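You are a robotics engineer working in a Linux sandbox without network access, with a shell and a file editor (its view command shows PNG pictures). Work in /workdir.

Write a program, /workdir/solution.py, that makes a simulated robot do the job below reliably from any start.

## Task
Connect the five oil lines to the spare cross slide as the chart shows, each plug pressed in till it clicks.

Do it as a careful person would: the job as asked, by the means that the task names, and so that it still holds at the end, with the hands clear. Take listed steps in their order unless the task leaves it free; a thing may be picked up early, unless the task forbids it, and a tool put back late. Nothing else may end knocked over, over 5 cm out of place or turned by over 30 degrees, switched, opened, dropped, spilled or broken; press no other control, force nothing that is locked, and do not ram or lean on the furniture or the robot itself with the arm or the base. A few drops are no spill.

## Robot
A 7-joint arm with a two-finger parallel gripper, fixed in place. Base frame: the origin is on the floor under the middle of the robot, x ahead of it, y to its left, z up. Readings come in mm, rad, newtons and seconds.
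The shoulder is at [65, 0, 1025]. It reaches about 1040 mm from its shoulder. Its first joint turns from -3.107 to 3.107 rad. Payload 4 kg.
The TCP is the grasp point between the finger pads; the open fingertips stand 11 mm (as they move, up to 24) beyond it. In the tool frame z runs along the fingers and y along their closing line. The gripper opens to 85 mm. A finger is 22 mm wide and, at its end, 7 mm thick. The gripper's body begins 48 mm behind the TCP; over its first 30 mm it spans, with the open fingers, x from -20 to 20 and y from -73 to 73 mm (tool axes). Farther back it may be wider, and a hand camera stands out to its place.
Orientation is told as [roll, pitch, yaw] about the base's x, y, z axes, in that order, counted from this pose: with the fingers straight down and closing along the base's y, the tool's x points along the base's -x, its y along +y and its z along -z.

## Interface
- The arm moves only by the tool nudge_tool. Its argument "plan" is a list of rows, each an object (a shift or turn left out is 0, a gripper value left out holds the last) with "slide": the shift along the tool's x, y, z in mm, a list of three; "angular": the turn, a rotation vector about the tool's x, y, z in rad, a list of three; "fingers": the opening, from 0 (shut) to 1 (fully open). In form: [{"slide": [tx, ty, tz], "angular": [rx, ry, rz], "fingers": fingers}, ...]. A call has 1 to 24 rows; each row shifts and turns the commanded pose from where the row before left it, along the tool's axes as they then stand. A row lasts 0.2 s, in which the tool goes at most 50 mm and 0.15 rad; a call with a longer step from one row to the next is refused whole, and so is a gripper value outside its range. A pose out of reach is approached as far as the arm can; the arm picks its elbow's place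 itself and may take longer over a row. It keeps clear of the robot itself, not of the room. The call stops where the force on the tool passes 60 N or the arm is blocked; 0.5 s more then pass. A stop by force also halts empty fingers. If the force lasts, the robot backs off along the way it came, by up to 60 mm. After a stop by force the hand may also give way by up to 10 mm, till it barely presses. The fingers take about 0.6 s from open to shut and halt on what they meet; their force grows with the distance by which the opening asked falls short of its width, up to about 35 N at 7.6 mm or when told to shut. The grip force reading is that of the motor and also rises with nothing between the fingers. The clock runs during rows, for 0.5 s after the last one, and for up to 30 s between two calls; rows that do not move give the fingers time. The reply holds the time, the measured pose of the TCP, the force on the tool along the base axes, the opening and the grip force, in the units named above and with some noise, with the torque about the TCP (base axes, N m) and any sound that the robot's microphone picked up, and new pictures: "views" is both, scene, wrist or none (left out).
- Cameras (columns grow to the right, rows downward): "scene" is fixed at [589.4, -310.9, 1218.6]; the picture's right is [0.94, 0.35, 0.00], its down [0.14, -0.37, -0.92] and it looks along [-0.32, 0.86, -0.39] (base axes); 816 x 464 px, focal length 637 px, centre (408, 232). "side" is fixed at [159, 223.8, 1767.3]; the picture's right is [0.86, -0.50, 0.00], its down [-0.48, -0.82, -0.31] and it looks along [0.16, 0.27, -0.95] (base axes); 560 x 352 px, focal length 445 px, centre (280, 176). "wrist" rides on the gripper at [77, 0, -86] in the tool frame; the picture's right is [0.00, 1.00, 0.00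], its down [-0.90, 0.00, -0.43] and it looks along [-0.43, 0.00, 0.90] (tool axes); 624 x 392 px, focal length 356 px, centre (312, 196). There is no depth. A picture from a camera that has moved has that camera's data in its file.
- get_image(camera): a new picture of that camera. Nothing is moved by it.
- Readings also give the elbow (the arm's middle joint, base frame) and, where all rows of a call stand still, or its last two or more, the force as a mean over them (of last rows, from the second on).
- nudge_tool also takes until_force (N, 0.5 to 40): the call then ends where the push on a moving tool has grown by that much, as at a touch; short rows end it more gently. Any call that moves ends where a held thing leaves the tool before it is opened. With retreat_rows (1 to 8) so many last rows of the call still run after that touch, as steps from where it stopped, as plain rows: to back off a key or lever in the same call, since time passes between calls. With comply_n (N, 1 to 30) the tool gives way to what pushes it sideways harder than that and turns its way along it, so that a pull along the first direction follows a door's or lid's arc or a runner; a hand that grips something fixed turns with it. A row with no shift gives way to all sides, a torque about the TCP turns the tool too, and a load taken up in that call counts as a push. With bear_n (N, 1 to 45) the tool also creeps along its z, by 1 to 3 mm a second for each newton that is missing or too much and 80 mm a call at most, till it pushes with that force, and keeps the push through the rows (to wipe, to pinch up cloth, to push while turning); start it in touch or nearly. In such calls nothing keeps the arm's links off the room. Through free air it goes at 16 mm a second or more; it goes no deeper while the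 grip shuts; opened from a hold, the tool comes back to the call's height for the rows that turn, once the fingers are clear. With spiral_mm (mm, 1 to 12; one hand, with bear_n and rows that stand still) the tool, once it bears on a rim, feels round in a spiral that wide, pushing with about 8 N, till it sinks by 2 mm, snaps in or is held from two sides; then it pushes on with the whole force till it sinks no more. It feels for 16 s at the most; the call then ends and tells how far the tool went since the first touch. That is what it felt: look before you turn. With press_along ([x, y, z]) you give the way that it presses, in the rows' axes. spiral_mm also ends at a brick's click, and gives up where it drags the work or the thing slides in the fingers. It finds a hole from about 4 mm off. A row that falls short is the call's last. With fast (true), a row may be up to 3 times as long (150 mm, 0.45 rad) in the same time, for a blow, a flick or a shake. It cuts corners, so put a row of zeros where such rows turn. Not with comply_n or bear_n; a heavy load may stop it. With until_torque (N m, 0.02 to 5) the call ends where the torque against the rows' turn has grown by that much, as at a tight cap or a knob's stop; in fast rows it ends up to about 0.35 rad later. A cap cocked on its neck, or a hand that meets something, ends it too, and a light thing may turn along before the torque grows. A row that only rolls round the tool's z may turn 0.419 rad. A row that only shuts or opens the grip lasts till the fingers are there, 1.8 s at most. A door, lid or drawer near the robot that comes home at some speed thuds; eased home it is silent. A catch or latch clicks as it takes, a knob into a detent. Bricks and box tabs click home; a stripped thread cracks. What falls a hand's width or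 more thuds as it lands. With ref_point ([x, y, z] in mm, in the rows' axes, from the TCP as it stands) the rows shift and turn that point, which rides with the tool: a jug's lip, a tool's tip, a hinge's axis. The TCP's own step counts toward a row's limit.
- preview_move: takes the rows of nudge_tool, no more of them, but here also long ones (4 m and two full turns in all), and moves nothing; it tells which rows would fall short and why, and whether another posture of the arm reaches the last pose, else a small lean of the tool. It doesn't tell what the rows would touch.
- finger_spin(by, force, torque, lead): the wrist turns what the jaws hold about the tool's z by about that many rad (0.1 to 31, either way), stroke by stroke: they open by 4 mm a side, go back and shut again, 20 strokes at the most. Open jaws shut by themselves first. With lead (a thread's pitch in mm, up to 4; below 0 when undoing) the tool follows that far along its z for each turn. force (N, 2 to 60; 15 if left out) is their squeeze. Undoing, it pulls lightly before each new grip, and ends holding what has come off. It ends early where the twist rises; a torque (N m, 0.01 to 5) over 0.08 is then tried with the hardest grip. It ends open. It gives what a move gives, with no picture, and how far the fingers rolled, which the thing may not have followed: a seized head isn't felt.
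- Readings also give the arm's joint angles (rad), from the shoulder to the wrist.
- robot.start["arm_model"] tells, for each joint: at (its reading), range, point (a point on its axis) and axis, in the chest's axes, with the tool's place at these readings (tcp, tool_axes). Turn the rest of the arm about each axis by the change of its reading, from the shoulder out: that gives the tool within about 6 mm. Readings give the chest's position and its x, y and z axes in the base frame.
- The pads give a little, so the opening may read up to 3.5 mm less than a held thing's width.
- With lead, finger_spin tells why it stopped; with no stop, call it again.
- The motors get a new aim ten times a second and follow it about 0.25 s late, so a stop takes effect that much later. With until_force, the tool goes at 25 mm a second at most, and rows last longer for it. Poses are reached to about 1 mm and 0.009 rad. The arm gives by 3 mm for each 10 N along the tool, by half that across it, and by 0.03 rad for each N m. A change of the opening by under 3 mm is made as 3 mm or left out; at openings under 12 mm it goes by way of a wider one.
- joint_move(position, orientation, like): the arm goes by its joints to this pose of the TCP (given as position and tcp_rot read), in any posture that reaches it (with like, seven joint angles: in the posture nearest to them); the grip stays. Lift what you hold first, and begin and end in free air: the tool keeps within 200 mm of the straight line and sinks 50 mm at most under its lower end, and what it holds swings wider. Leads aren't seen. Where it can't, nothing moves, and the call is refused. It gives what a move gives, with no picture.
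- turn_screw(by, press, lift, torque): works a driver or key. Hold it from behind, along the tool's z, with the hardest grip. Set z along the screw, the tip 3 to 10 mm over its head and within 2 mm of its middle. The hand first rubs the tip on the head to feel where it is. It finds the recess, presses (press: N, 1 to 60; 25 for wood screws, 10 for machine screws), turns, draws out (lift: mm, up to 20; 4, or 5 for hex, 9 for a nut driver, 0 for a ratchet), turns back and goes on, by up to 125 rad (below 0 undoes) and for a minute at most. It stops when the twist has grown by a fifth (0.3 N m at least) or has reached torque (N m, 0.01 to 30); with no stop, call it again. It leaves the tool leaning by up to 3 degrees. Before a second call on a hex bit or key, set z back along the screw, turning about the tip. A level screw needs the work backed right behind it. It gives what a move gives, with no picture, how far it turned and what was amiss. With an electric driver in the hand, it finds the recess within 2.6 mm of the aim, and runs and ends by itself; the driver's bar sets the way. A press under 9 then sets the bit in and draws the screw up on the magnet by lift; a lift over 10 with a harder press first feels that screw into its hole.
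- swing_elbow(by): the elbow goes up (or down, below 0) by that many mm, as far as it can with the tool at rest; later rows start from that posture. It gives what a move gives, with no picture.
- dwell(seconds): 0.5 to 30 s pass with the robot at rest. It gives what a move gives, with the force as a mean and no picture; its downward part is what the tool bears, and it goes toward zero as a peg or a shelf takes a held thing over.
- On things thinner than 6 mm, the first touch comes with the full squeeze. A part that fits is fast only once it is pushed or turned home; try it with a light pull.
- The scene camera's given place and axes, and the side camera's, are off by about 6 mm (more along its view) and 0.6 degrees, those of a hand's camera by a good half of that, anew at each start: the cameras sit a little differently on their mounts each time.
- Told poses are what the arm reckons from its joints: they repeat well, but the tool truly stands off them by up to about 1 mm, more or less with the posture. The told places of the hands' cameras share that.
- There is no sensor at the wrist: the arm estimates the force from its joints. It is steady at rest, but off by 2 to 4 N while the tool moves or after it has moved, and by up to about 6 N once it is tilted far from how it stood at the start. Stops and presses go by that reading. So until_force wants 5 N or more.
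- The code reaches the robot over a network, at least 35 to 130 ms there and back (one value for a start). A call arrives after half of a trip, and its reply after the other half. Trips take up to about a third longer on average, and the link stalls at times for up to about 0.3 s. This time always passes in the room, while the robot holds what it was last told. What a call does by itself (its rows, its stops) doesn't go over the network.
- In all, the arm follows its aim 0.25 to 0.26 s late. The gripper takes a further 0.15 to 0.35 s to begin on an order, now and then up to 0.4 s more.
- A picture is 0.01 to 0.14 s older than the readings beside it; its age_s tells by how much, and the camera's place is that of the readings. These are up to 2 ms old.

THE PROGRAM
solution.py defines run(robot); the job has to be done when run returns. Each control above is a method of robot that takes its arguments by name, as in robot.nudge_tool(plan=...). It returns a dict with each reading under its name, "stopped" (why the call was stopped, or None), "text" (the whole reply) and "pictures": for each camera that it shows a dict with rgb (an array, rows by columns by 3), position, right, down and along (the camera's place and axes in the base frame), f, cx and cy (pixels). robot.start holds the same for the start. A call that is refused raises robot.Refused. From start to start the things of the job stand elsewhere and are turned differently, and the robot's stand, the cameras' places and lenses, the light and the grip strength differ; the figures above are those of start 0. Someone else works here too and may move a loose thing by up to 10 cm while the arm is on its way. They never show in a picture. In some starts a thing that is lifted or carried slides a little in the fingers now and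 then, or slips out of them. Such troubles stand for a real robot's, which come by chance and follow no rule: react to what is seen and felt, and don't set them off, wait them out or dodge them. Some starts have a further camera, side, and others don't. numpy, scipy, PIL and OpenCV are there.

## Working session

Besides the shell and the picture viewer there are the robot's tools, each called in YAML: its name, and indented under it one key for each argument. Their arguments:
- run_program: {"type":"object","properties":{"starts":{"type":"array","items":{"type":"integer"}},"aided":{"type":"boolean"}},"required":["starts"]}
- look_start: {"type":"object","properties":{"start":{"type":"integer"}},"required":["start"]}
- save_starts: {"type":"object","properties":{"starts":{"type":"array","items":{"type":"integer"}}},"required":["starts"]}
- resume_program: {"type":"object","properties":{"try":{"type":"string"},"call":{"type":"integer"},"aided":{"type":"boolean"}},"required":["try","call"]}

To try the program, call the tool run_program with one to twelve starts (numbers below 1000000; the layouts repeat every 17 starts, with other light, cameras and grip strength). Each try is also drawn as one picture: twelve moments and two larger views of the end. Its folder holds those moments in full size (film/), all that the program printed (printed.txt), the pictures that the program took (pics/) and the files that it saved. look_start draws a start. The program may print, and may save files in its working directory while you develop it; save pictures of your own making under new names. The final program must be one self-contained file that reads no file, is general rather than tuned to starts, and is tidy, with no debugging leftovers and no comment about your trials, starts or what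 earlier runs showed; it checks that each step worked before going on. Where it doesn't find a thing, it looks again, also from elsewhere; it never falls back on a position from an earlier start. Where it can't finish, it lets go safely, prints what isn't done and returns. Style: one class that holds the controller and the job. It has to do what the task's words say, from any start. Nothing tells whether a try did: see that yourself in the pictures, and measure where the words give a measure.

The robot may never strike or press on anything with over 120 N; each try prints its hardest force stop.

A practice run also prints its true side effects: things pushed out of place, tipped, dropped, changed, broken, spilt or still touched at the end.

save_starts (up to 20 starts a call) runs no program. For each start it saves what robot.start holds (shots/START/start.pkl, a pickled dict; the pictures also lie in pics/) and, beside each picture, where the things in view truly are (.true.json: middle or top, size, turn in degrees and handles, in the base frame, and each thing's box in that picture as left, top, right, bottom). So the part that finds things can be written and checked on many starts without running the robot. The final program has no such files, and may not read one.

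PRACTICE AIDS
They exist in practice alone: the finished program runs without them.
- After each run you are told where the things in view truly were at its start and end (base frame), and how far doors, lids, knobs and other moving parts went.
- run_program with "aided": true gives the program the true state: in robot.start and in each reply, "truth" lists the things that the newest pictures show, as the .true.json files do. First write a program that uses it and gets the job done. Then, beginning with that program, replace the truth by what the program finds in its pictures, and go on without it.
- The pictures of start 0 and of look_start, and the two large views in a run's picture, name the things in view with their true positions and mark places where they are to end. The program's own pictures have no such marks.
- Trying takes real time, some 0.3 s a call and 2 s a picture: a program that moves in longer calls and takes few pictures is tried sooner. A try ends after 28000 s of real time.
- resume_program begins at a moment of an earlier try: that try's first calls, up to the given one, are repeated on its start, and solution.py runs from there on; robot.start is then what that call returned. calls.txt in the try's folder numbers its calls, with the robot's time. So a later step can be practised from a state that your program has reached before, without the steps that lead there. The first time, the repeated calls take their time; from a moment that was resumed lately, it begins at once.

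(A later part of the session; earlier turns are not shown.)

```bash
cd /workdir && cat parts/20_cam.py parts/30_plug.py parts/35_chart.py
```

```text
    # -------------------------------------------------------------- cameras

    def view_of(self, picture):
        """A picture with its colour cast taken out, and the geometry of its camera."""
        image = picture['rgb'].astype(np.float32) / 255
        pixels = image[::3, ::3].reshape(-1, 3)
        high, low = pixels.max(1), pixels.min(1)
        grey = pixels[(high > 0.12) & (high < 0.92) & (high - low < 0.3 * high)]
        if len(grey) > 100:
            image /= np.median(grey / grey.mean(1, keepdims=True), 0)
        axes = np.column_stack([picture[key] for key in ('right', 'down', 'along')])
        return SimpleNamespace(image=image, place=np.array(picture['position'], float), axes=axes,
                               f=picture['f'], centre=np.array([picture['cx'], picture['cy']]) - 0.5)

    @staticmethod
    def remounted(view, error):
        """The view as seen from where the hand camera really sits."""
        return SimpleNamespace(**{**vars(view), 'place': view.place + view.axes @ error[:3],
                                  'axes': view.axes @ turn(error[3:])})

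    def snapshot(self):
        picture = self.robot.get_image(camera='wrist')['pictures']['wrist']
        return self.remounted(self.view_of(picture), self.mount_error)

    def look(self, target, distance, left=0.0, outward=0.0, spin=0.0, unlike=()):
        """A view of the target from above. The line of sight leans to the left and outward by these
        slopes, or by the nearest ones that the arm can take and that are unlike the given views'."""
        azimuth = azimuth_of(target - self.shoulder)
        change = np.mgrid[-0.6:0.61:0.1, -0.6:0.81:0.1].reshape(2, -1).T
        slopes = change + (left, outward)
        along = unit(slopes @ level(azimuth + np.array([np.pi / 2, 0])) - UP)
        down = unit(np.cross(along, level(azimuth + spin - np.pi / 2)))
        rot = np.stack([np.cross(down, along), down, along], -1) @ CAMERA_AXES.T
        pos = target - distance * along - rot @ CAMERA_PLACE
        pos -= along * (np.maximum(self.origin[2] + 40 + 185 * bool(self.seated) - pos[:, 2], 0) / -along[:, 2])[:, None]
        joints = self.posture(pos, rot)
        strain = (np.maximum(joints[:, 0] - MAST_AZIMUTH, 0) * 4 + 3 * (abs(joints[:, 3] - 1.35) > 1)
                  + self.hazard(pos, rot, 85))
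        for view in unlike:
            strain += 2 * ramp(np.linalg.norm(along - view.axes[:, 2], axis=1), 0.5, 0.1)
        best = np.argmin(strain + np.linalg.norm(change, axis=1))
        if not self.glide(pos[best], rot[best], opening=85):
            self.travel(pos[best], rot[best])
            self.set_fingers(85)
        return self.snapshot()

    def climb(self, score, start, spread):
        """Maximises a score over rows of parameters by a narrowing random search."""
        best, scatter = start, spread * np.eye(len(start))
        for _ in range(16):
            tries = best + self.random.normal(size=(160, len(start))) @ scatter
            steps = tries[np.argsort(-score(tries))[:20]] - best
            scatter = np.linalg.cholesky(steps.T @ steps / 20 + 0.01 * np.eye(len(start))).T
            best = best + steps.mean(0)
        return best, score(best[None])[0]

    # ---------------------------------------------------------------- plate

    def at(self, u, v, height=0.0):
        return self.origin + self.plate_axes @ [u, v, height]

    def rim(self, port):
        return self.at(*PORTS[port], RIM)

    def match_ports(self, view):
        """Fits the pattern of the ten sockets to a view's brass spots: (score, port 3, heading)."""
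        hsv = cv2.cvtColor(cv2.GaussianBlur(view.image, (0, 0), 0.8), cv2.COLOR_RGB2HSV)
        brass = (abs(hsv[..., 0] - 40) < 15) & (hsv[..., 1] > 0.35) & (hsv[..., 2] > 0.15)
        _, _, stats, centres = cv2.connectedComponentsWithStats(brass.astype(np.uint8))
        spots = on_plane(view, centres[1:], self.origin[2] + RIM - 4)
        scale = (spots - view.place) @ view.axes[:, 2] / view.f
        size = stats[1:, 2:4].max(1) * scale
        spots = spots[(size > 7) & (size < 36) & (stats[1:, 4] * scale ** 2 > 40)
                      & (np.hypot(*spots.T[:2]) < 1200)][:60]
        spots = spots[:, 0] + 1j * spots[:, 1]
        pattern = np.array([complex(*place) for place in PORTS.values()])
        best = 0.0, None, None
        for a, b in zip(*np.nonzero(np.triu(abs(pattern[:, None] - pattern) > 70))):
            factors = (spots - spots[:, None]) / (pattern[b] - pattern[a])
            for i, j in np.argwhere(abs(abs(factors) - 1) < 0.12):
                placed = spots[i] + factors[i, j] * (pattern - pattern[a])
                score = np.clip(1 - (abs(placed[:, None] - spots).min(1) / 12) ** 2, 0, 1).sum()
                if score > best[0]:
                    best = score, placed[2], np.angle(factors[i, j])
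        return best

    def place_plate(self, views):
        """Takes the plate's place from the view that shows its sockets best, if any does."""
        score, port, heading = max(map(self.match_ports, views), key=lambda match: match[0])
        if score > 5.5:
            self.origin[:2] = port.real, port.imag
            self.plate_axes = turn(UP * heading)
        return score > 5.5

    @staticmethod
    def bore_pixel(view, guess):
        """The pixel at the middle of the socket's bore near this point, or None."""
        steps = np.arange(-14, 14.01, 0.25)
        x, y = np.meshgrid(steps, steps)
        points = guess + np.stack([x, y, 0 * x], -1)
        patch = sample(view.image, project(view, points))
        brass = np.clip(patch[..., :2].mean(-1) - patch[..., 2], 0, None)
        brass = np.clip(brass / max(np.percentile(brass, 85), 0.05), 0, 1)
        radius = np.hypot(x, y)[28:-28, 28:-28]
        ring, hole = (radius > 5) & (radius < 7), radius < 3.6
        fit = cv2.filter2D(brass, -1, ring / ring.sum() - hole / hole.sum())[28:-28, 28:-28]
        if fit.max() < 0.45:
            return None
        weight = np.clip(fit - 0.8 * fit.max(), 0, None)
        return project(view, np.average(points[28:-28, 28:-28], (0, 1), weight))

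    def adjust(self, views):
        """Solves for the plate's pose and the hand camera's mounting from the sockets' bores."""
        pattern = np.array([(*place, RIM - 0.8) for place in PORTS.values()])
        seen = [(i, port, self.bore_pixel(self.remounted(view, self.mount_error), self.at(*port)))
                for i, view in enumerate(views) for port in pattern]
        seen = [entry for entry in seen if entry[2] is not None]
        if len(seen) < 5 * len(views):
            return False

        def misfit(x):
            arm_errors = x[10:].reshape(-1, 3)
            cameras = [self.remounted(view, x[4:10]) for view in views]
            pixels = [project(cameras[i], x[:3] + turn(UP * x[3]) @ port + arm_errors[i]) - pixel
                      for i, port, pixel in seen]
            return np.concatenate([np.ravel(pixels) / 0.2, x[4:7] / 3, x[7:10] / 0.007, x[10:] / 0.5])

        start = np.r_[self.origin, azimuth_of(self.plate_axes[:, 0]), self.mount_error, np.zeros(3 * len(views))]
        fit = least_squares(misfit, start, loss='soft_l1', x_scale='jac')
        if np.median(abs(fit.fun)) > 3:
            return False
        self.origin, self.plate_axes, self.mount_error = fit.x[:3], turn(UP * fit.x[3]), fit.x[4:10]
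        return True

    def find_plate(self):
        """Finds the sockets, coarsely in any view and then exactly with the hand camera."""
        found = self.place_plate(map(self.view_of, self.robot.start['pictures'].values()))
        for azimuth in np.radians([45, 0, 90, -45, 135, -90]):
            spot = self.at(0, 60) if found else np.array([0, 0, BENCH_GUESS]) + 550 * level(azimuth)
            self.mount_error = np.zeros(6)
            view = self.look(spot, 400)
            found = self.place_plate([view])
            if found and self.adjust([view]):
                views = [self.look(self.at(0, 55, RIM), 250, *lean) for lean in (
                    (0.5, 0.1, 0), (0.1, 0, 0.9), (0, 0.45, 0), (-0.1, 0, -0.9), (-0.5, 0.1, 0))]
                views = [self.remounted(view, -self.mount_error) for view in views] + [view]
                if self.adjust(views) and self.adjust(views):
                    return
        raise RuntimeError('the plate with the sockets was not found')

    # ---------------------------------------------------------------- plugs

    def local(self, points):
        return (points - self.origin) @ self.plate_axes

    def ground(self, points, margin=0.0):
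        """The height of the bench, the plate or its fittings under these points."""
        u, v, _ = np.moveaxis(self.local(points), -1, 0)
        height = np.zeros_like(u)
        for u0, u1, v0, v1, top in BLOCKS:
            inside = (u > u0 - margin) & (u < u1 + margin) & (v > v0 - margin) & (v < v1 + margin)
            height = np.maximum(height, inside * top)
        for port_u, port_v in PORTS.values():
            height = np.maximum(height, RIM * (np.hypot(u - port_u, v - port_v) < 10 + margin))
        return self.origin[2] + height

    def paint(self, view, colour, distance):
        """How surely each pixel shows this colour, for things at about this distance."""
        if colour == 'white':
            pale = cv2.GaussianBlur(view.image.min(2), (0, 0), 0.7)
            size = int(26 * view.f / distance) | 1
            around = cv2.morphologyEx(view.image.max(2), cv2.MORPH_OPEN, np.ones((size, size), np.uint8))
            return ramp(pale / (around + 0.04), 1.2, 1.9) * ramp(pale / (view.image.max(2) + 0.01), 0.65, 0.8)
        hue, saturation, value = cv2.split(
            cv2.cvtColor(cv2.GaussianBlur(view.image, (0, 0), 0.7), cv2.COLOR_RGB2HSV))
        hue = (hue + 60) % 360 - 60
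        low, low_fade, high, high_fade, full = PAINTS[colour]
        paint = (ramp(hue, low - low_fade, low) * ramp(hue, high + high_fade, high)
                 * ramp(saturation, 0.35 * full, full) * ramp(value, 0.05, 0.12))
        if colour == 'blue':  # the plate is blue too, but duller
            pixels = np.stack(np.meshgrid(*map(np.arange, hue.shape[::-1])), -1)
            u, v, _ = np.moveaxis(self.local(on_plane(view, pixels, self.origin[2] + 5)), -1, 0)
            u0, u1, v0, v1, _ = BLOCKS[0]
            on_plate = (u > u0 - 6) & (u < u1 + 6) & (v > v0 - 6) & (v < v1 + 6)
            chroma = saturation * value
            shades = chroma[on_plate & (abs(hue - 216) < 10) & (saturation > 0.25)]
            if len(shades) > 1500:
                paint[on_plate] *= ramp(chroma[on_plate] / np.percentile(shades, 70), 1.1, 1.45)
        return paint

    def painted(self, views, colour, near):
        """The views, each with maps of a plug's colour, bridged under crossing lines, and of brass."""
        result = []
        for view in views:
            distance = np.linalg.norm(near - view.place)
            disc = cv2.getStructuringElement(cv2.MORPH_ELLIPSE, (int(8 * view.f / distance) | 1,) * 2)
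            body, value = self.paint(view, colour, distance), view.image.max(2)
            bright = ramp(value / (cv2.morphologyEx(value, cv2.MORPH_CLOSE, disc) + 0.01), 0.55, 0.75)
            body = np.maximum(body, bright * cv2.morphologyEx(body, cv2.MORPH_CLOSE, disc))
            result.append(SimpleNamespace(**vars(view), maps=np.dstack([body, self.paint(view, 'brass', distance)])))
        return result

    @staticmethod
    def in_sight(view, points):
        """Which points lie in the picture and clear of the open fingers."""
        offset = abs((project(view, points) - view.centre) / view.centre)
        x, y, z = np.moveaxis((points - view.place) @ view.axes, -1, 0)
        return (offset.max(-1) < 0.96) & ((y < 0.13 * z) | (abs(x) < 0.3 * z))

    def plug_score(self, views, centres, stems, template=TEMPLATE):
        """How well plugs with these centres and stem directions fit the views; 1 is perfect."""
        along, across, outward, bulge = template.T[:4, :, None]
        total, seen = 0, 0
        for view in views:
            sight = unit(centres - view.place)
            side = unit(np.cross(stems, sight) + 1e-9)
            forward = np.cross(sight, side)
            slant = abs(dot(stems, sight))[:, None, None]
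            points = (centres[:, None] + along * stems[:, None] + across * side[:, None]
                      + (outward + bulge * slant) * forward[:, None])
            visible = self.in_sight(view, centres)
            total += visible * np.einsum('nkc,kc->n', sample(view.maps, project(view, points)), template[:, 4:])
            seen += visible
        return total / np.maximum(seen, min(2, len(views)))

    def refine_plug(self, views, centre, stem, spread=3.0, lying=False):
        """The best fitting plug near this one; a lying one is kept flat on the bench."""
        def pose(x):
            free = [1, 1, not lying]
            return x[:, :3] * free + lying * UP * (self.origin[2] + LYING_HEIGHT), unit(x[:, 3:] * free)

        best, score = self.climb(lambda x: self.plug_score(views, *pose(x)), np.r_[centre, 20 * stem], spread)
        centres, stems = pose(best[None])
        return SimpleNamespace(centre=centres[0], stem=stems[0], lying=lying, score=score)

    def settle_plug(self, views, centre, stem):
        """Refines a plug's pose, and lays it exactly flat if it rests on the bench."""
        plug = self.refine_plug(views, centre, stem)
        if abs(plug.centre[2] - self.origin[2] - LYING_HEIGHT) < 2.5 and abs(plug.stem[2]) < 0.12:
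            flat = self.refine_plug(views, plug.centre, plug.stem, 1.0, lying=True)
            if flat.score > plug.score - 0.03:
                return flat
        return plug

    def find_plugs(self, views, colour, near, radius):
        """The loose plugs of a colour round a place, best first. One view finds lying ones only."""
        views = self.painted(views, colour, near)
        lying = len(views) == 1
        steps = np.arange(-radius, radius, 4.0)
        heights = self.origin[2] + LYING_HEIGHT + np.arange(0, 1 if lying else 76, 5.0)
        spots = np.stack(np.meshgrid(near[0] + steps, near[1] + steps, heights), -1).reshape(-1, 3)
        evidence, seen = np.ones(len(spots)), 0
        for view in views:
            scale = view.f / np.linalg.norm(near - view.place)
            solid = cv2.GaussianBlur(view.maps[..., 0], (0, 0), 4 * scale)
            stem_near = cv2.dilate(view.maps[..., 1], np.ones((int(48 * scale),) * 2, np.uint8))
            visible = self.in_sight(view, spots)
            values = sample(solid * (0.5 + 0.5 * stem_near), project(view, spots.reshape(len(steps), -1, 3)))
            evidence = np.where(visible, np.minimum(evidence, values.ravel()), evidence)
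            seen += visible
        evidence *= seen >= min(2, len(views))
        spots = spots[np.argsort(-evidence)[:min(1500, (evidence > 0.35).sum())]]
        spots = spots[spots[:, 2] > self.ground(spots, -3) + 4]
        stems = np.concatenate([level(np.linspace(0, 2 * np.pi, count, False)) * np.cos(dip) - UP * np.sin(dip)
                                for dip, count in ((0, 24), (0.45, 18), (0.9, 12), (1.35, 5), (-0.45, 18))
                                if dip == 0 or not lying])
        centres, stems = np.repeat(spots, len(stems), 0), np.tile(stems, (len(spots), 1))
        if not len(centres):
            return []
        rough = np.concatenate([self.plug_score(views, centres[i:i + 4000], stems[i:i + 4000], ROUGH)
                                for i in range(0, len(centres), 4000)])
        keep = np.argsort(-rough)[:5000]
        centres, stems = centres[keep], stems[keep]
        scores = self.plug_score(views, centres, stems)
        plugs = []
        for _ in range(8):
            if scores.max() < 0.25:
                break
            i = np.argmax(scores)
            plug = (self.refine_plug(views, centres[i], stems[i], lying=True) if lying
                    else self.settle_plug(views, centres[i], stems[i]))
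            scores[(np.linalg.norm(centres - centres[i], axis=1) < 12) & (stems @ stems[i] > 0.5)] = 0
            if plug.score > 0.6:
                scores[np.linalg.norm(centres - plug.centre, axis=1) < 16] = 0
            plugs.append(plug)
        plugs.sort(key=lambda plug: -plug.score)
        return [plug for i, plug in enumerate(plugs) if plug.score > 0.2
                and all(np.linalg.norm(plug.centre - other.centre) > 16 for other in plugs[:i])]

    # ---------------------------------------------------------------- chart

    def on_sheet(self, stands, places):
        """Base-frame points of places on the sheet, for rows of stands (u, v, 200 * heading)."""
        heading = azimuth_of(self.plate_axes[:, 0]) + stands[:, 2:] / 200
        rise = np.cos(SHEET_LEAN) * UP + np.sin(SHEET_LEAN) * level(heading + np.pi / 2)
        foot = self.origin + stands[:, None, :2] @ self.plate_axes[:, :2].T
        return foot + places[:, :1] * level(heading) + places[:, 1:] * rise

    def find_sheet(self, view):
        """The stand at which the sheet's outline best fits a bright area, and how well."""
        pale = view.image.min(2)
        pale = cv2.GaussianBlur(cv2.morphologyEx(pale, cv2.MORPH_CLOSE, np.ones((9, 9), np.uint8)), (0, 0), 1)
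        across, up = np.linspace(-0.45, 0.45, 8) * SHEET_WIDTH, np.linspace(0.05, 0.95, 6) * SHEET_HEIGHT
        outline = np.array([(x, y, 0, n) for x in across for y, n in ((0, 1), (SHEET_HEIGHT, -1))]
                           + [(-n * SHEET_WIDTH / 2, y, n, 0) for y in up for n in (-1, 1)])

        def contrast(stands, gap):
            inside, outside = (
                sample(pale, project(view, self.on_sheet(stands, outline[:, :2] + step * outline[:, 2:])))
                for step in (gap, -gap))
            return ((outside > 0) * np.clip((inside - outside) / (inside + 0.05), -0.2, 0.5)).mean(1) * 2

        stands = np.mgrid[-300:300:14.0, 130:480:14.0, -130:131:13.0].reshape(3, -1).T
        stand = stands[np.argmax(contrast(stands, 14))]
        return self.climb(lambda x: contrast(x, 2) + contrast(x, 5), stand, 6.0)

    def read_diagram(self, view, stand):
        """Each colour's two ports, as the diagram's strokes join them; None if they are unclear."""
        pairs = [a + b for a in '12345' for b in 'ABCDE']
        strokes = np.array([np.linspace(DIAGRAM[a], DIAGRAM[b], 20)[3:-3] for a, b in pairs])
        pixels = project(view, self.on_sheet(stand[None], strokes.reshape(-1, 2))).reshape(25, -1, 2)
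        lines = {}
        for colour in ('red', 'blue', 'yellow', 'green'):
            paint = cv2.dilate(self.paint(view, colour, 500), np.ones((3, 3), np.uint8))
            cover = sample(paint, pixels).mean(1)
            if cover.max() < 0.45 or np.sort(cover)[-2] > 0.8 * cover.max():
                return None
            lines[colour] = pairs[np.argmax(cover)]
        lines['white'] = ''.join(port for port in PORTS if port not in ''.join(lines.values()))
        return lines if len(lines['white']) == 2 else None

    def read_chart(self):
        """Finds the chart behind the slide and reads which line joins which ports."""
        for u, v, outward in ((0, 240, 0.3), (0, 280, 0.5), (-150, 260, 0.4), (150, 260, 0.4)):
            view = self.look(self.at(u, v, 60), 580, outward=outward)
            stand, contrast = self.find_sheet(view)
            self.lines = self.read_diagram(view, stand) if contrast > 0.7 else None
            if self.lines:
                self.chart_stand = stand
                return
        raise RuntimeError('the chart could not be read')
```

```bash
cd /workdir && cat parts/40_plan.py
```

```text
    # ------------------------------------------------------------ obstacles

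    def fixed_points(self):
        """Points along the edges of the blocks, the sockets and the seated plugs."""
        points = []
        for u0, u1, v0, v1, top in BLOCKS:
            corners = np.array([(u0, v0, top), (u1, v0, top), (u1, v1, top), (u0, v1, top), (u0, v0, top)])
            points += [np.linspace(a, b, int(abs(b - a).max() / 5) + 2) for a, b in zip(corners, corners[1:])]
        ring = level(np.arange(8) * np.pi / 4)
        for port, place in PORTS.items():
            rings = [(10, 0)] + [(9.3, 9), (9.3, 18), (9.3, 28), (3, 36)] * (port in self.seated)
            points += [(*place, RIM + height) + radius * ring for radius, height in rings]
        return self.origin + np.concatenate(points) @ self.plate_axes.T

    def arch_points(self):
        """Points along the arches in which the finished lines stand, and up from other seated plugs."""
        t = np.linspace(0, 1, 30)[:, None]
        points = [np.zeros((0, 3))]
        for ports in (self.lines or {}).values():
            ends = [self.rim(port) + (BODY + BOOT) * UP for port in ports if port in self.seated]
            if len(ends) == 2:
                points.append(ends[0] + (ends[1] - ends[0]) * t * t * (3 - 2 * t) + 460 * t * (1 - t) * UP)
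            elif ends:
                points.append(ends[0] + 50 * t[::4] * UP)
        return np.concatenate(points)

    def loose_points(self, views, near):
        """For each colour, points on the loose things round a place: along each line of sight to that
        colour, the lowest point that shows it in the other views too."""
        heights = self.origin[2] + np.arange(3, 130, 2.0)
        clouds = {}
        for colour in COLOURS:
            masks = [(self.paint(view, colour, np.linalg.norm(near - view.place)) > 0.45).astype(np.uint8)
                     for view in views]
            cloud = [np.zeros((0, 3))]
            for view, mask in zip(views, masks):
                rays = on_plane(view, 3 * np.argwhere(mask[::3, ::3])[:, None, ::-1], heights[:, None])
                rays = rays[np.linalg.norm(rays[:, 10] - near, axis=1) < 150]
                if len(rays):
                    agreed = np.min([sample(other_mask, project(other, rays))
                                     for other, other_mask in zip(views, masks)], 0)
                    cloud.append(rays[np.arange(len(rays)), agreed.argmax(1)][agreed.any(1)])
            cloud = np.concatenate(cloud)
            clouds[colour] = cloud[cloud[:, 2] - self.origin[2] > 1.1 * (self.ground(cloud, 4) - self.origin[2])]
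        return clouds

    def hazard(self, pos, rot, opening, loose=()):
        """For each tool pose, the risk of meeting something: 0 if clear, 1 if brushing, 10 if blocked."""
        boxes = hand_boxes(opening)
        corners = np.array([corner for low, high in boxes[1:] for corner in product(*zip(low, high))])
        corners = pos[:, None] + np.concatenate([corners, corners * [1, -1, 1]]) @ np.swapaxes(rot, 1, 2)
        room = np.minimum((corners[..., 2] - self.ground(corners)).min(1),
                          box_distances(boxes[1:], pos, rot, self.fixed_points()).min(1))
        if self.chart_stand is not None:
            foot, right, top = self.on_sheet(self.chart_stand[None], np.array([[0, 0], [1, 0], [0, 1]]))[0]
            across, behind = right - foot, np.cross(right - foot, foot - top)
            outside = np.max([abs((corners - foot) @ across) - SHEET_WIDTH / 2, -(corners - foot) @ behind,
                              corners[..., 2] - foot[2] - SHEET_HEIGHT * np.cos(SHEET_LEAN)], 0)
            room = np.minimum(room, outside.min(1) - 12)
        risk = 10 * (room < 0.5) + np.exp(-np.maximum(room, 0) / 1.5)
        near = box_distances(boxes, pos, rot, self.arch_points())
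        risk += 2 * ramp(near[:, :3].min(1), 12, 0) + 2 * ramp(near[:, 3:].min(1), 10, -25)
        if len(loose):
            near = box_distances(boxes, pos, rot, loose, ignored=3)
            risk += (2.5 * np.exp(-np.maximum(near[:, :3].min(1), -1) / 1.5)
                     + 1.5 * ramp(near[:, 3:].min(1), 3, -15))
        return risk

    # ------------------------------------------------------------- planning

    @staticmethod
    def beside(scene, plug):
        """The scene's loose points but those of this plug and of the first bit of its line."""
        kept = []
        for colour, points in scene.loose.items():
            along = np.clip((points - plug.centre) @ plug.stem, -BOOT - 20, TIP)
            gap = np.linalg.norm(points - plug.centre - along[:, None] * plug.stem, axis=1)
            kept.append(points[gap > 7 + (colour == scene.colour) * np.where(abs(along) < BODY + 6, 10, 3)])
        return np.concatenate(kept)

    def pick_options(self, plug, loose):
        """The best way to take the plug for each tilt and flip of the hand."""
        heading, dip = azimuth_of(plug.stem), -np.arcsin(plug.stem[2])
        rolls = [0] if plug.lying else [0, -0.5, 0.5] + [-1, 1, -1.6, 1.6, -2.3, 2.3, 3.1] * int(dip > 0.8)
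        options = []
        for tilt, flip in product(np.radians([35, 45, 55, 65, 75, 85]), (1, -1)):
            ways = []
            for roll, depth, (opening, aside) in product(
                    rolls, (6.3, 4.0), ((33, 0), (25, 0), (29, -3.2), (29, 3.2))):
                grasp = make_grasp(tilt, flip, depth)
                pos, rot = tool_poses(grasp, plug.centre, [heading, dip, roll])
                approach = pos + aside * rot[:, 1] - np.array([[0], [40], [100]]) * rot[:, 2]
                rots = np.array([rot] * 3)
                risk = ((self.hazard(approach, rots, opening, loose) + self.strain(approach, rots)).max()
                        + 1.5 * np.exp((abs(aside) + 9.25 - opening / 2) / 2) + 0.5 * (6.3 - depth) + 0.3 * abs(roll))
                ways.append(SimpleNamespace(**vars(grasp), pos=approach[0], rot=rot, opening=opening, risk=risk))
                if risk < 0.45:
                    break
            options.append(min(ways, key=lambda way: way.risk))
        return [option for option in options if option.risk < 10]

    def entry_options(self, grasp, port):
        """For each heading from which the hand could press the plug into the port: (risk, heading)."""
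        headings = azimuth_of(self.plate_axes[:, 0]) + np.radians(np.arange(0, 360, 15))
        risks = []
        for out, height in ((0, 0), (0, 20), (35, 25), (70, 30)):
            centres = self.rim(port) + (BODY + height) * UP + out * level(headings)
            poses = tool_poses(grasp, centres, np.c_[headings, np.tile([np.pi / 2, 0], (len(headings), 1))])
            risks.append(self.hazard(*poses, 24) + self.strain(*poses))
        return [(risk, heading) for risk, heading in zip(np.max(risks, 0), headings) if risk < 10]

    def clearance(self, points):
        """How high over the bench a dangling plug has to be at each of these points."""
        arches = np.r_[self.arch_points(), [self.origin]]
        near = np.linalg.norm(points[..., None, :2] - arches[:, :2], axis=-1) < 28
        u, v, _ = np.moveaxis(self.local(points), -1, 0)
        foot_u, foot_v, heading = self.chart_stand / (1, 1, 200)
        behind = (v - foot_v) * np.cos(heading) - (u - foot_u) * np.sin(heading) + 35
        chart = np.clip(1.7 * behind, 0, SHEET_HEIGHT) * (abs(u - foot_u) < SHEET_WIDTH / 2 + 35)
        return np.maximum(np.maximum(self.ground(points, 20), (near * arches[:, 2]).max(-1)) - self.origin[2], chart)

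    def landing_options(self, port, colour):
        """For each direction from the port in which the line's other plug could rest: (risk, direction)."""
        directions = azimuth_of(self.plate_axes[:, 0]) + np.radians(np.arange(0, 360, 15))
        tracks = self.rim(port) + level(directions)[:, None] * np.arange(30, LANDING + 1, 10)[:, None]
        heights = self.clearance(tracks)
        risks = (3 * (heights[:, :9] > RIM + 10).any(1) + 6 * (heights[:, 11:] > 0).mean(1)
                 + 6 * ramp(self.local(tracks)[:, -1, 1], -15, -100))
        for other, points in self.clutter.items():
            if other != colour and len(points):
                gaps = np.linalg.norm(tracks[:, 10:19, None, :2] - points[:, :2], axis=-1)
                risks += ramp(gaps.min(2), 50, 10).mean(1)
        return risks, directions

    def hanging_routes(self, choice, start, end, port):
        """Routes that lift a line clear, set its other plug down beside the plate and draw it in."""
        plug, rim, away = choice.plug, self.rim(port), level(choice.direction)
        sides = 175 * np.sign(self.local(np.array([plug.centre, rim + LANDING * away]))[:, 0])
        lanes = [[]] + [[self.at(u, v) for u in sides] for v in (-45, 150) if sides[0] != sides[1]]
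        for lane, early, late in product(lanes, (0, 0.5, 1), (0.5, 1)):
            track = np.array([plug.centre - 90 * plug.stem, *lane, rim + LANDING * away])
            track[:, 2] = self.origin[2] + self.clearance(np.linspace(track[:-1], track[1:], 25)[2:]).max()
            route = [(plug.centre + 35 * UP, start)]
            for spot, share in zip(track, np.linspace(early, late, len(track))):
                attitude = self.outward(spot, start[2] + share * (end[2] - start[2]))
                stem = rotation_of(attitude) @ choice.grasp.stem
                route.append((spot + 60 * stem + HANGING * UP, attitude))
            yield route + [(rim + distance * away + height * UP, attitude + share * (end - attitude))
                           for distance, height, share in ((LANDING - 20, 140, 0.15), (120, 75, 0.6),
                                                           (30, 50, 0.9), (0, HOVER, 1))]

    def leashed_routes(self, choice, start, end, port, anchor):
        """Routes to the port for a plug whose line is held at the anchor."""
        plug, rim = choice.plug, self.rim(port)
        lifted = plug.centre + 30 * UP + 15 * level(azimuth_of(self.rim(anchor) - plug.centre))
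        for height, out, share, bias in product((70, 120, 175), (0, 70), (0.15, 0.5, 0.85), (0, 0.6)):
            entry = rim + out * level(choice.heading)
            middle = (lifted + self.rim(anchor)) / 2 * (1, 1, 0) + (rim[2] + height) * UP
            attitude = start + share * (end - start)
            attitude += bias * (self.outward(middle, attitude[2]) - attitude)
            yield [(lifted, start), (middle, attitude), (entry + height * UP, end + (height > 150) * 0.5 * (attitude - end)),
                   (entry + (HOVER + 10) * UP, end), (rim + HOVER * UP, end)]

    @staticmethod
    def path_along(route):
        """Plug centres and tool rotations, in at most 23 steps, along a route of (centre, attitude)."""
        nodes = np.reshape(route, (-1, 6))
        lengths = (np.linalg.norm(np.diff(nodes, axis=0).reshape(-1, 2, 3), axis=2) / (50, 0.3)).max(1)
        counts = 1 + (lengths * min(1, (24 - len(nodes)) / lengths.sum())).astype(int)
        path = np.concatenate([np.linspace(a, b, n + 1)[1:] for a, b, n in zip(nodes, nodes[1:], counts)])
        return path[:, :3], rotation_of(path[:, 3:])

    def choices(self, scene, port, anchor):
        """Combinations of plug, grasp, the hand's heading at the port and the way that the line trails."""
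        entries = {}
        risks, directions = (self.landing_options(port, scene.colour) if anchor is None else
                             (np.zeros(1), azimuth_of(self.rim(anchor) - self.rim(port))[None]))
        for plug in scene.plugs:
            for grasp in self.pick_options(plug, self.beside(scene, plug)):
                key = grasp.tilt, grasp.flip
                entries[key] = entries.get(key) or self.entry_options(grasp, port)
                habit = 0.4 * abs(grasp.tilt - 0.85) + 0.2 * (grasp.flip < 0) + self.random.uniform(0, self.failures)
                for risk, heading in entries[key]:
                    trailing = risks + 1.5 * ramp(abs(wrap(directions - heading)), 1.7, 0.5)
                    yield SimpleNamespace(
                        plug=plug, grasp=grasp, heading=heading, direction=directions[np.argmin(trailing)],
                        cost=grasp.risk + risk + trailing.min() + habit)

    def plans(self, scene, port, anchor):
        """Ways to take one of the scene's plugs to the port, safest first. The anchor is the port that
        holds the line's other end, or None."""
        drafts = []
        for choice in sorted(self.choices(scene, port, anchor), key=lambda choice: choice.cost)[:60]:
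            grasp = choice.grasp
            start = attitude_of(grasp.rot)
            final = attitude_of(tool_poses(grasp, 0, [choice.heading, np.pi / 2, 0])[1])
            spin = wrap(final[2] - start[2])
            for spin in [spin] + [spin - 2 * np.pi * np.sign(spin)] * int(abs(spin) > 2):
                end = np.array([*final[:2], start[2] + spin])
                for route in (self.leashed_routes(choice, start, end, port, anchor) if anchor
                              else self.hanging_routes(choice, start, end, port)):
                    centres, rot = self.path_along([(choice.plug.centre, start), *route])
                    pos, stems = centres - rot @ grasp.centre, rot @ grasp.stem
                    joints, margin = self.best_posture(np.r_[[grasp.pos], pos], np.r_[[grasp.rot], rot])
                    cost = (choice.cost + 3 * ramp(margin, 0.3, -0.2) + 0.15 * abs(spin) + self.strain(pos, rot).max()
                            + np.linalg.norm(np.diff(centres, axis=0), axis=1).sum() / 600)
                    if anchor:
                        span = np.linalg.norm(centres - 55 * stems - self.rim(anchor) - 70 * UP, axis=1)
                        cost += 10 * ramp(span[1:].max(), LINE_LENGTH - 110, LINE_LENGTH - 55)
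                    if margin > -0.3:
                        drafts.append(SimpleNamespace(**{**vars(choice), 'cost': cost}, spin=spin, pos=pos, rot=rot,
                                                      tips=centres + TIP * stems, joints=joints))
        best = {}
        for plan in sorted(drafts, key=lambda draft: draft.cost)[:400]:
            kind = id(plan.grasp), plan.spin > 0
            limit = best[kind].cost if kind in best else 12
            if plan.cost < limit:
                tips = plan.tips[1:-1]
                arches = np.linalg.norm(tips[:, None] - self.arch_points(), axis=2).min(initial=99)
                plan.cost += (0.7 * self.hazard(plan.pos[1:], plan.rot[1:], 19).max() + ramp(arches, 25, 5)
                              + 5 * (tips[:, 2] < self.ground(tips, 12) + 6).any())
                if plan.cost < limit:
                    best[kind] = plan
        return sorted(best.values(), key=lambda plan: plan.cost)
```

```bash
cd /workdir && cat parts/50_act.py parts/90_dbg.py e10.py e11.py log.sh build.sh ed.py dv.py; ls runs | tail -12
```

```text
    # -------------------------------------------------------------- searching

    def is_loose(self, plug, anchor=None):
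        """Whether this can be a plug that still has to be connected, on a line held at the anchor."""
        return (all(np.linalg.norm(plug.centre - self.rim(port) - BODY * UP) > 14 for port in self.seated)
                and (anchor is None or np.linalg.norm(plug.centre - self.rim(anchor)) < LINE_LENGTH + 30))

    def survey(self, u, v, colours):
        """Takes a wide view, and yields the lying plugs of these colours that it seems to show."""
        spot = self.at(u, v)
        view = self.look(spot, 520)
        floor = spot + np.mgrid[-330:331:3.0, -330:331:3.0, 3:4].reshape(3, -1).T
        floor = floor[self.in_sight(view, floor) & (self.clearance(floor) == 0)]
        for colour in colours:
            shown = sample(self.paint(view, colour, 520), project(view, floor)[None])[0] > 0.6
            for plug in self.find_plugs([view], colour, spot, 330):
                yield colour, plug, floor[shown & (np.linalg.norm(floor - plug.centre, axis=1) < 200)]

    def find_lines(self):
        """Notes roughly where each line lies."""
        sightings = [sighting for u in (-330, 280) for sighting in self.survey(u, 90, COLOURS)]
        for colour, plug, points in sorted(sightings, key=lambda sighting: sighting[1].score):
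            if plug.score > 0.45:
                self.expected[colour], self.clutter[colour] = plug.centre, points

    def inspect(self, colour, near, anchor):
        """Looks closely at a place: the colour's loose plugs, and points on all loose things."""
        views = []
        for lean in ((0.45, 0), (0, 0.5), (-0.45, 0)):
            views.append(self.look(near, 300, *lean, unlike=views))
        plugs = [plug for plug in self.find_plugs(views, colour, near, 110)
                 if plug.score > 0.55 and self.is_loose(plug, anchor)]
        plugs = [plug for plug in plugs[:1 if anchor else 2] if plug.score > plugs[0].score - 0.15]
        middle = np.mean([plug.centre for plug in plugs], 0) if plugs else near
        return SimpleNamespace(colour=colour, views=views, plugs=plugs, loose=self.loose_points(views, middle))

    def likely_places(self, colour, anchor):
        """Where a loose plug of this colour may be: first where it is expected, then all over the bench."""
        last = self.expected.get(colour)
        if last is not None:
            yield last
        spots = [(-330, 90), (280, 90), (0, 30), (-250, -80), (250, -80), (-550, 150), (500, 150)]
        for u, v in sorted(spots, key=lambda spot: last is not None and np.linalg.norm(self.at(*spot) - last)):
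            plugs = [plug for _, plug, _ in self.survey(u, v, [colour]) if self.is_loose(plug, anchor)]
            yield from (plug.centre for plug in plugs[:1] if plug.score > 0.35)

    def find_loose(self, colour, anchor):
        for near in self.likely_places(colour, anchor):
            scene = self.inspect(colour, near, anchor)
            if scene.plugs:
                self.expected[colour] = np.mean([plug.centre for plug in scene.plugs], 0)
                return scene
        return None

    def look_again(self, scene, plug):
        """The plug's pose from where the hand now stands; None if it is no longer there."""
        views = self.painted(scene.views + [self.snapshot()], scene.colour, plug.centre)
        if plug.lying:
            fresh = self.refine_plug(views[-1:], plug.centre, plug.stem, 2.0, lying=True)
        else:
            fresh = self.refine_plug(views + views[-1:] * 2, plug.centre, plug.stem, 1.5)
        score = self.plug_score(views[-1:], fresh.centre[None], fresh.stem[None])[0]
        if score < 0.7 or np.linalg.norm(fresh.centre - plug.centre) > 2: print('   again', (fresh.centre - plug.centre).round(1), round(float(score), 2))  # DBG
        return fresh if score > 0.4 and np.linalg.norm(fresh.centre - plug.centre) < 6 else None

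    # -------------------------------------------------------------- handling

    def holds_plug(self):
        return 13.5 < self.reply['opening'] < 20.5 and self.reply['grip_force'] > 10

    def close_on(self, pos, rot):
        """Goes down along the fingers to a pose, feeling its way at the end, and shuts the grip."""
        self.move((pos - 45 * rot[:, 2], rot), step=25.0)
        if not self.move((pos, rot), step=5.0, until_force=9):
            self.shift(UP * 1.0)
        return np.linalg.norm(self.pos - pos) < 4 and self.send([{'fingers': 0.0}])

    def let_go(self, opening=26):
        """Opens the fingers a little and draws them back."""
        self.set_fingers(opening)
        self.shift(-100 * self.rot[:, 2], step=20.0)

    def pick(self, scene, plans):
        """Takes a plug by the first of the plans that the arm can follow; returns that plan or None."""
        for plan in plans[:4]:
            grasp = plan.grasp
            if (self.travel(grasp.pos - 100 * grasp.rot[:, 2], grasp.rot, plan.joints)
                    and self.in_reach((grasp.pos, grasp.rot), *zip(plan.pos, plan.rot))):
                break
        else:
            return None
        self.set_fingers(grasp.opening)
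        plug = self.look_again(scene, plan.plug)
        if plug is None:
            return None
        spin = np.cross(plan.plug.stem, plug.stem)
        pos, rot = plug.centre + turn(spin) @ (grasp.pos - plan.plug.centre), turn(spin) @ grasp.rot
        if self.close_on(pos, rot) and self.holds_plug():
            return plan
        print('   missed', (self.pos - pos).round(1), self.reply['opening'])  # DBG
        self.let_go(grasp.opening)
        return None

    def carry(self, plan, leashed):
        """Takes the held plug along the plan's path; a line held at its other end is not pulled on."""
        guard = {'until_force': 14} if leashed else {}
        return self.move(*zip(plan.pos, plan.rot), step=12.0 if leashed else 22.0, angle=0.1, **guard)

    def put_back(self, plan):
        """Returns the held plug the way it came, and lays it down."""
        last = np.argmin(np.linalg.norm(plan.pos - self.pos, axis=1))
        self.move(*zip(plan.pos[last::-1], plan.rot[last::-1]), step=20.0, angle=0.1)
        self.move((plan.grasp.pos + 2 * UP, plan.grasp.rot), step=5.0, until_force=9)
        self.let_go()

    def slip_in_hand(self, colour, grasp):
        """How far the held plug's tip is from where the grasp should hold it, in the base frame."""
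        frame, centre = self.rot @ grasp.axes.T, self.pos + self.rot @ grasp.centre
        views = self.painted([self.snapshot()], colour, centre)

        def pose(x):
            return centre + x[:, :2] @ frame[:, ::2].T, unit(frame[:, 0] + x[:, 2:] / 40 * frame[:, 2])

        def fit(x):
            return self.plug_score(views, *pose(x)) - x ** 2 @ [4e-4, 3e-3, 3e-3]

        slides = np.arange(-12, 15)[:, None] * np.array([1.0, 0, 0])
        best, score = self.climb(fit, slides[np.argmax(fit(slides))], 1.5)
        centres, stems = pose(best[None])
        print('   in hand', best.round(1), round(float(score), 2), end='')  # DBG
        return (centres[0] + TIP * stems[0] - centre - TIP * frame[:, 0]) * (score > 0.3)

    def feel_into_bore(self, pos, rot):
        """From a pose that holds the tip just over the rim, feels round till the stem sinks in."""
        for width in (5, 8):
            self.move((pos, rot), step=4.0, until_force=10)
            self.send([{}] * 5, bear_n=10, spiral_mm=width, press_along=(-UP @ self.rot).tolist())
            went = self.pos - pos
            print('   spiral', (went @ self.plate_axes).round(1), 'sank' in self.reply['text'], end='')  # DBG
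            held = 'sank' in self.reply['text'] or np.hypot(*went[:2]) < 0.7 * width
            if self.clicked or not self.holds_plug() or (held and went[2] < -4):
                return self.holds_plug()
            self.shift(-went * UP, step=4.0)
        return False

    def press(self, floor, force):
        """Pushes straight down till the click, at most to this height of the TCP and with this force,
        and eases off. The aim gives way to side forces, which would jam the stem."""
        aim, rot, unloaded = self.pos, self.rot, self.force
        while not self.clicked and self.pos[2] > floor and self.force[2] - unloaded[2] < force:
            step = np.clip(0.12 * (self.force - unloaded), -0.8, 0.8) * (1, 1, 0) - 3 * UP
            if not self.send([{'slide': (step @ rot).tolist()}]):
                return
            aim = aim + step
        print('   press', self.clicked, round(self.pos[2] - floor, 1), self.force - unloaded, round((self.pos - aim)[2]))  # DBG
        self.send([{'slide': ((self.pos - aim) @ rot / 3).tolist()}] * 3)

    def push_on_shoulder(self, grasp, port):
        """Presses a plug that stands in its port home with the fingertips, on either side of its boot."""
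        self.set_fingers(26)
        corner = self.pos + self.rot @ [11 * grasp.flip, 0, 24.3]
        offset = self.rim(port) + (BODY + TIP + 3) * UP - corner
        self.shift(offset * UP, step=8.0)
        self.shift(offset * (1, 1, 0), step=8.0)
        self.set_fingers(10)
        self.press(self.pos[2] - 3 - TIP + BODY - 5, 52)

    def insert(self, colour, plan, port):
        """Presses the held plug into the port and lets go of it; tells whether it clicked."""
        slip = self.slip_in_hand(colour, plan.grasp)
        pos, rot = plan.pos[-1] + (TIP + 2.5 - HOVER) * UP - slip, plan.rot[-1]
        self.clicked = False
        if not self.feel_into_bore(pos, rot):
            return False
        self.press(pos[2] - 2.5 - TIP + BODY - 6, 36)
        if not self.clicked:
            self.push_on_shoulder(plan.grasp, port)
        self.let_go()
        return self.clicked

    # -------------------------------------------------------------------- job

    def connect_plug(self, colour, port, anchor):
        """One attempt at bringing a loose plug of this colour into the port."""
        scene = self.find_loose(colour, anchor)
        if scene is None:
            raise RuntimeError(f'the {colour} plug for port {port} was not found')
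        plan = self.pick(scene, self.plans(scene, port, anchor))
        if plan is None:
            return
        if self.carry(plan, anchor) and self.insert(colour, plan, port):
            self.seated.add(port)
            trail = self.at(*PORTS[port], 15) + np.arange(0, 201, 10)[:, None] * level(plan.direction)
            self.expected[colour], self.clutter[colour] = trail[16], trail[:0 if anchor else None]
        elif self.holds_plug():
            self.put_back(plan)
        else:
            self.expected[colour] = self.pos * (1, 1, 0) + (self.origin[2] + 15) * UP

    def connect_port(self, port):
        colour = next(colour for colour, ports in self.lines.items() if port in ports)
        anchor = next((other for other in self.lines[colour] if other in self.seated), None)
        for self.failures in range(ATTEMPTS):
            self.connect_plug(colour, port, anchor)
            if port in self.seated:
                return
        raise RuntimeError(f'the {colour} plug would not go into port {port}')

    def work(self):
        self.find_plate()
        self.read_chart()
        self.find_lines()
        for port in PORT_ORDER:
            self.connect_port(port)
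        self.go_home()


import pickle, time
class Spy:
    def __init__(s, robot): s.r = robot; s.start = robot.start; s.Refused = robot.Refused; s.log = []; s.n = 0; s.npic=0
    def __getattr__(s, name):
        def call(**kw):
            try: r = getattr(s.r, name)(**kw)
            except s.Refused as e: print('   ! REFUSED', s.n, name, str(e)[:60]); raise
            s.n += name != 'preview_move'; s.last = r
            if name == 'get_image': s.npic += 1; s.pic = r
            if name != 'preview_move' and name != 'get_image':
                short = [k for k in r if k.startswith('out of')]
                if (r.get('stopped') and 'it sank' not in r['stopped']) or short or r.get('heard') not in (None, 'snap'): print('   !', s.n, name, r.get('heard') or '', (r.get('stopped') or '')[:70], 'SHORT' if short else '', r['position'], r['contact_force'], np.round(r['joint angles'], 1) if short else '')
            return r
        return call
class Dbg(OilLineJob):
    count = 0
    def truth(s, colour): return [s.local(np.array(t['centre'])).round() for t in (s.robot.pic.get('truth') or []) if t['name'] == colour + ' plug']
    def state(s): return {k: getattr(s, k) for k in ('origin', 'plate_axes', 'mount_error', 'chart_stand', 'lines', 'seated', 'expected', 'clutter', 'shoulder', 'limits')}
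    def pack(s, v): return {**vars(v), 'image': (np.clip(v.image, 0, 1.27) * 200).astype(np.uint8)}
    def connect_plug(s, colour, port, anchor):
        print(f'# {s.robot.n} t={s.reply["clock"]:.0f} {colour}->{port}'); pickle.dump(s.state(), open(f'state_{s.robot.n}.pkl', 'wb'))
        super().connect_plug(colour, port, anchor)
    def inspect(s, colour, near, anchor):
        sc = super().inspect(colour, near, anchor)
        pickle.dump(dict(state=s.state(), views=[s.pack(v) for v in sc.views], colour=colour, near=near, anchor=anchor, truth=s.robot.pic.get('truth')), open(f'scene_{s.robot.n}.pkl', 'wb'))
        print(f'  {s.robot.n} saw', *[f'{s.local(p.centre).round()} h{np.degrees(wrap(azimuth_of(p.stem) + np.pi / 4)):.0f} d{np.degrees(-np.arcsin(p.stem[2])):.0f} s{p.score:.2f}' for p in sc.plugs], 'true', *s.truth(colour))
        return sc
    def pick(s, scene, plans):
        t = time.process_time(); p = super().pick(scene, plans); q = p or (plans[0] if plans else None); d = lambda a: round(np.degrees(wrap(a + np.pi / 4)))
        if q: print(f'  {s.robot.n} pick {"ok" if p else "FAILED"} #{[i for i, x in enumerate(plans) if x is q][0]} cost {q.cost:.1f} risk {q.grasp.risk:.1f} tilt {np.degrees(q.grasp.tilt):.0f}/{q.grasp.flip} head {d(q.heading)} trail {d(q.direction)} spin {np.degrees(q.spin):.0f} top {q.pos[:, 2].max() - s.origin[2]:.0f} open {s.reply["opening"]}')
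        else: print('  NO PLAN')
        return p
    def slip_in_hand(s, colour, grasp):
        r = super().slip_in_hand(colour, grasp); frame = s.rot @ grasp.axes.T; c = s.pos + s.rot @ grasp.centre
        T = [np.array(t['centre']) for t in (s.robot.pic.get('truth') or []) if t['name'] == colour + ' plug']
        if T: print(' true', min((((t - c) @ frame - [2.5, 0, 0]).round(1) for t in T), key=np.linalg.norm), end='')
        return r
def debug(robot):
    np.set_printoptions(suppress=True, precision=1, linewidth=170); return Dbg(Spy(robot))
def run(robot):
    J=debug(robot)
    try: J.work()
    finally: print('SEATED',''.join(sorted(J.seated)),J.reply['clock'],J.robot.npic); print(' '*3000)
def resume(robot, path):
    J=debug(robot); vars(J).update(pickle.load(open('/workdir/'+path,'rb'))); J.note(robot.dwell(seconds=.5)); return J
def run(robot):
    J=resume(robot,'runs/022_start0/state_116.pkl')
    def carry(plan,leashed):
        for i in range(0,len(plan.pos),3):
            J.move(*zip(plan.pos[i:i+3],plan.rot[i:i+3]),step=28.,angle=.1); J.robot.get_image(camera='scene'); print(J.local(J.pos).round(),*J.truth('green'))
        return True
    J.carry=carry
    J.connect_plug('green','D',None)
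#!/bin/bash
# log.sh RUN [START]
for d in $(ls -d /workdir/runs/$(printf %03d $1)_start${2:-*}); do echo "== $d"; grep -v '^ *$' $d/printed.txt | sed 's/  */ /g; s/\. / /g; s/\.\]/]/g; s/\[ /[/g' | cut -c1-${W:-190}; done
#!/bin/bash
cat parts/[0-8]*.py > job.py
cat job.py parts/90_dbg.py $1 > solution.py
import glob
def sub(a,b,f=None):
    fs=[f] if f else [f for f in sorted(glob.glob('/workdir/parts/*.py')) if a in open(f).read()]
    assert len(fs)==1,(fs,a[:80]); s=open(fs[0]).read(); assert s.count(a)==1,(s.count(a),a[:80]); open(fs[0],'w').write(s.replace(a,b))
def method(name,text):
    """replace a whole method (with decorator) or function"""
    import re
    for f in sorted(glob.glob('/workdir/parts/[0-8]*.py')):
        s=open(f).read(); m=re.search(r'^(    @staticmethod\n)?( *)def '+name+r'\(.*\n(?:(?:\2 +.*)?\n)*',s,re.M)
        if m:
            old=m.group(0); tail=old[len(old.rstrip('\n')):]
            open(f,'w').write(s.replace(old,text.strip('\n')+tail if text.strip() else '')); return
    raise KeyError(name)
import pickle,glob,os,sys,json,time
from PIL import Image
from mont import mont
exec(open('job.py').read())
np.set_printoptions(suppress=True,linewidth=170,precision=2)
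START=pickle.load(open('shots/0/start.pkl','rb'))
def job(d=None):
    J=OilLineJob(SimpleNamespace(start=START))
    if d: J.origin=d['origin']; J.plate_axes=d['axes']; J.mount_error=d['mount']
    return J
def surveys():
    for f in sorted(glob.glob('runs/01[34]_*/survey.pkl')):
        d=pickle.load(open(f,'rb')); J=job(d)
        for v in d['views']: v['view']=J.remounted(J.view_of(v['pic']),J.mount_error)
        d['name']=f.split('/')[1]; yield J,d
def true_plugs(truth,colour):
    return [(np.array(t['centre'],float),level(np.radians(t['yaw']+90.))) for t in truth if t['name']==colour+' plug']
def u8(im): return (np.clip(im,0,1)*255).astype(np.uint8)
def zoom(view,P,r=40,k=3):
    c=project(view,P).round().astype(int); im=Image.fromarray(u8(view.image)).crop((c[0]-r,c[1]-r,c[0]+r,c[1]+r)); return im.resize((2*r*k,2*r*k),Image.BICUBIC)
def overlay(view,plugs,P,r=60,k=3,maps=None,pts=None):
    c=project(view,P).round().astype(int)
    img=view.image if maps is None else np.dstack([maps[...,0],maps[...,1],view.image.mean(2)*.6])
    im=np.array(Image.fromarray(u8(img)).crop((c[0]-r,c[1]-r,c[0]+r,c[1]+r)).resize((int(2*r*k),int(2*r*k)),Image.BICUBIC))
    f=lambda X:tuple((((project(view,X)-c+r+.5)*k-.5)).round().astype(int).tolist())
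    for X in (pts if pts is not None else []): cv2.circle(im,f(X),0,(0,255,255),-1)
    for p in plugs:
        n=unit(np.cross(p.stem,p.centre-view.place)); Q=[p.centre+a*p.stem+b*n for a,b in((-22,0),(-14,0),(-14,8.8),(14,8.8),(14,3),(27,3),(27,-3),(14,-3),(14,-8.8),(-14,-8.8),(-14,0))]
        cv2.polylines(im,[np.array([f(q) for q in Q])],False,(255,0,255),1); cv2.putText(im,f'{100*p.score:.0f}',f(p.centre),0,.4,(0,255,255))
    return Image.fromarray(im)
if os.path.exists('tmp/m1.png'): os.remove('tmp/m1.png')
CHART={'red': '1B', 'blue': '2A', 'yellow': '3E', 'green': '4D', 'white': '5C'}
dd=lambda a: round(np.degrees(wrap(a+np.pi/4)))
def rundir(n,start=None): return sorted(glob.glob(f'runs/{n:03d}_start{"*" if start is None else start}'))[0]
def scene(n,call,start=None):
    d=pickle.load(open(f'{rundir(n,start)}/scene_{call}.pkl','rb')); J=job(); vars(J).update(d['state'])
    views=[SimpleNamespace(**{**v,'image':v['image'].astype(np.float32)/200}) for v in d['views']]; it=iter(views)
    J.look=lambda *a,**k: next(it)
    return J,J.inspect(d['colour'],d['near'],d['anchor']),d
015_start30
016_start30
017_start0
018_start0
019_start0
020_start0
021_start0
022_start0
023_start0
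024_start0
025_start0
025_start19
```

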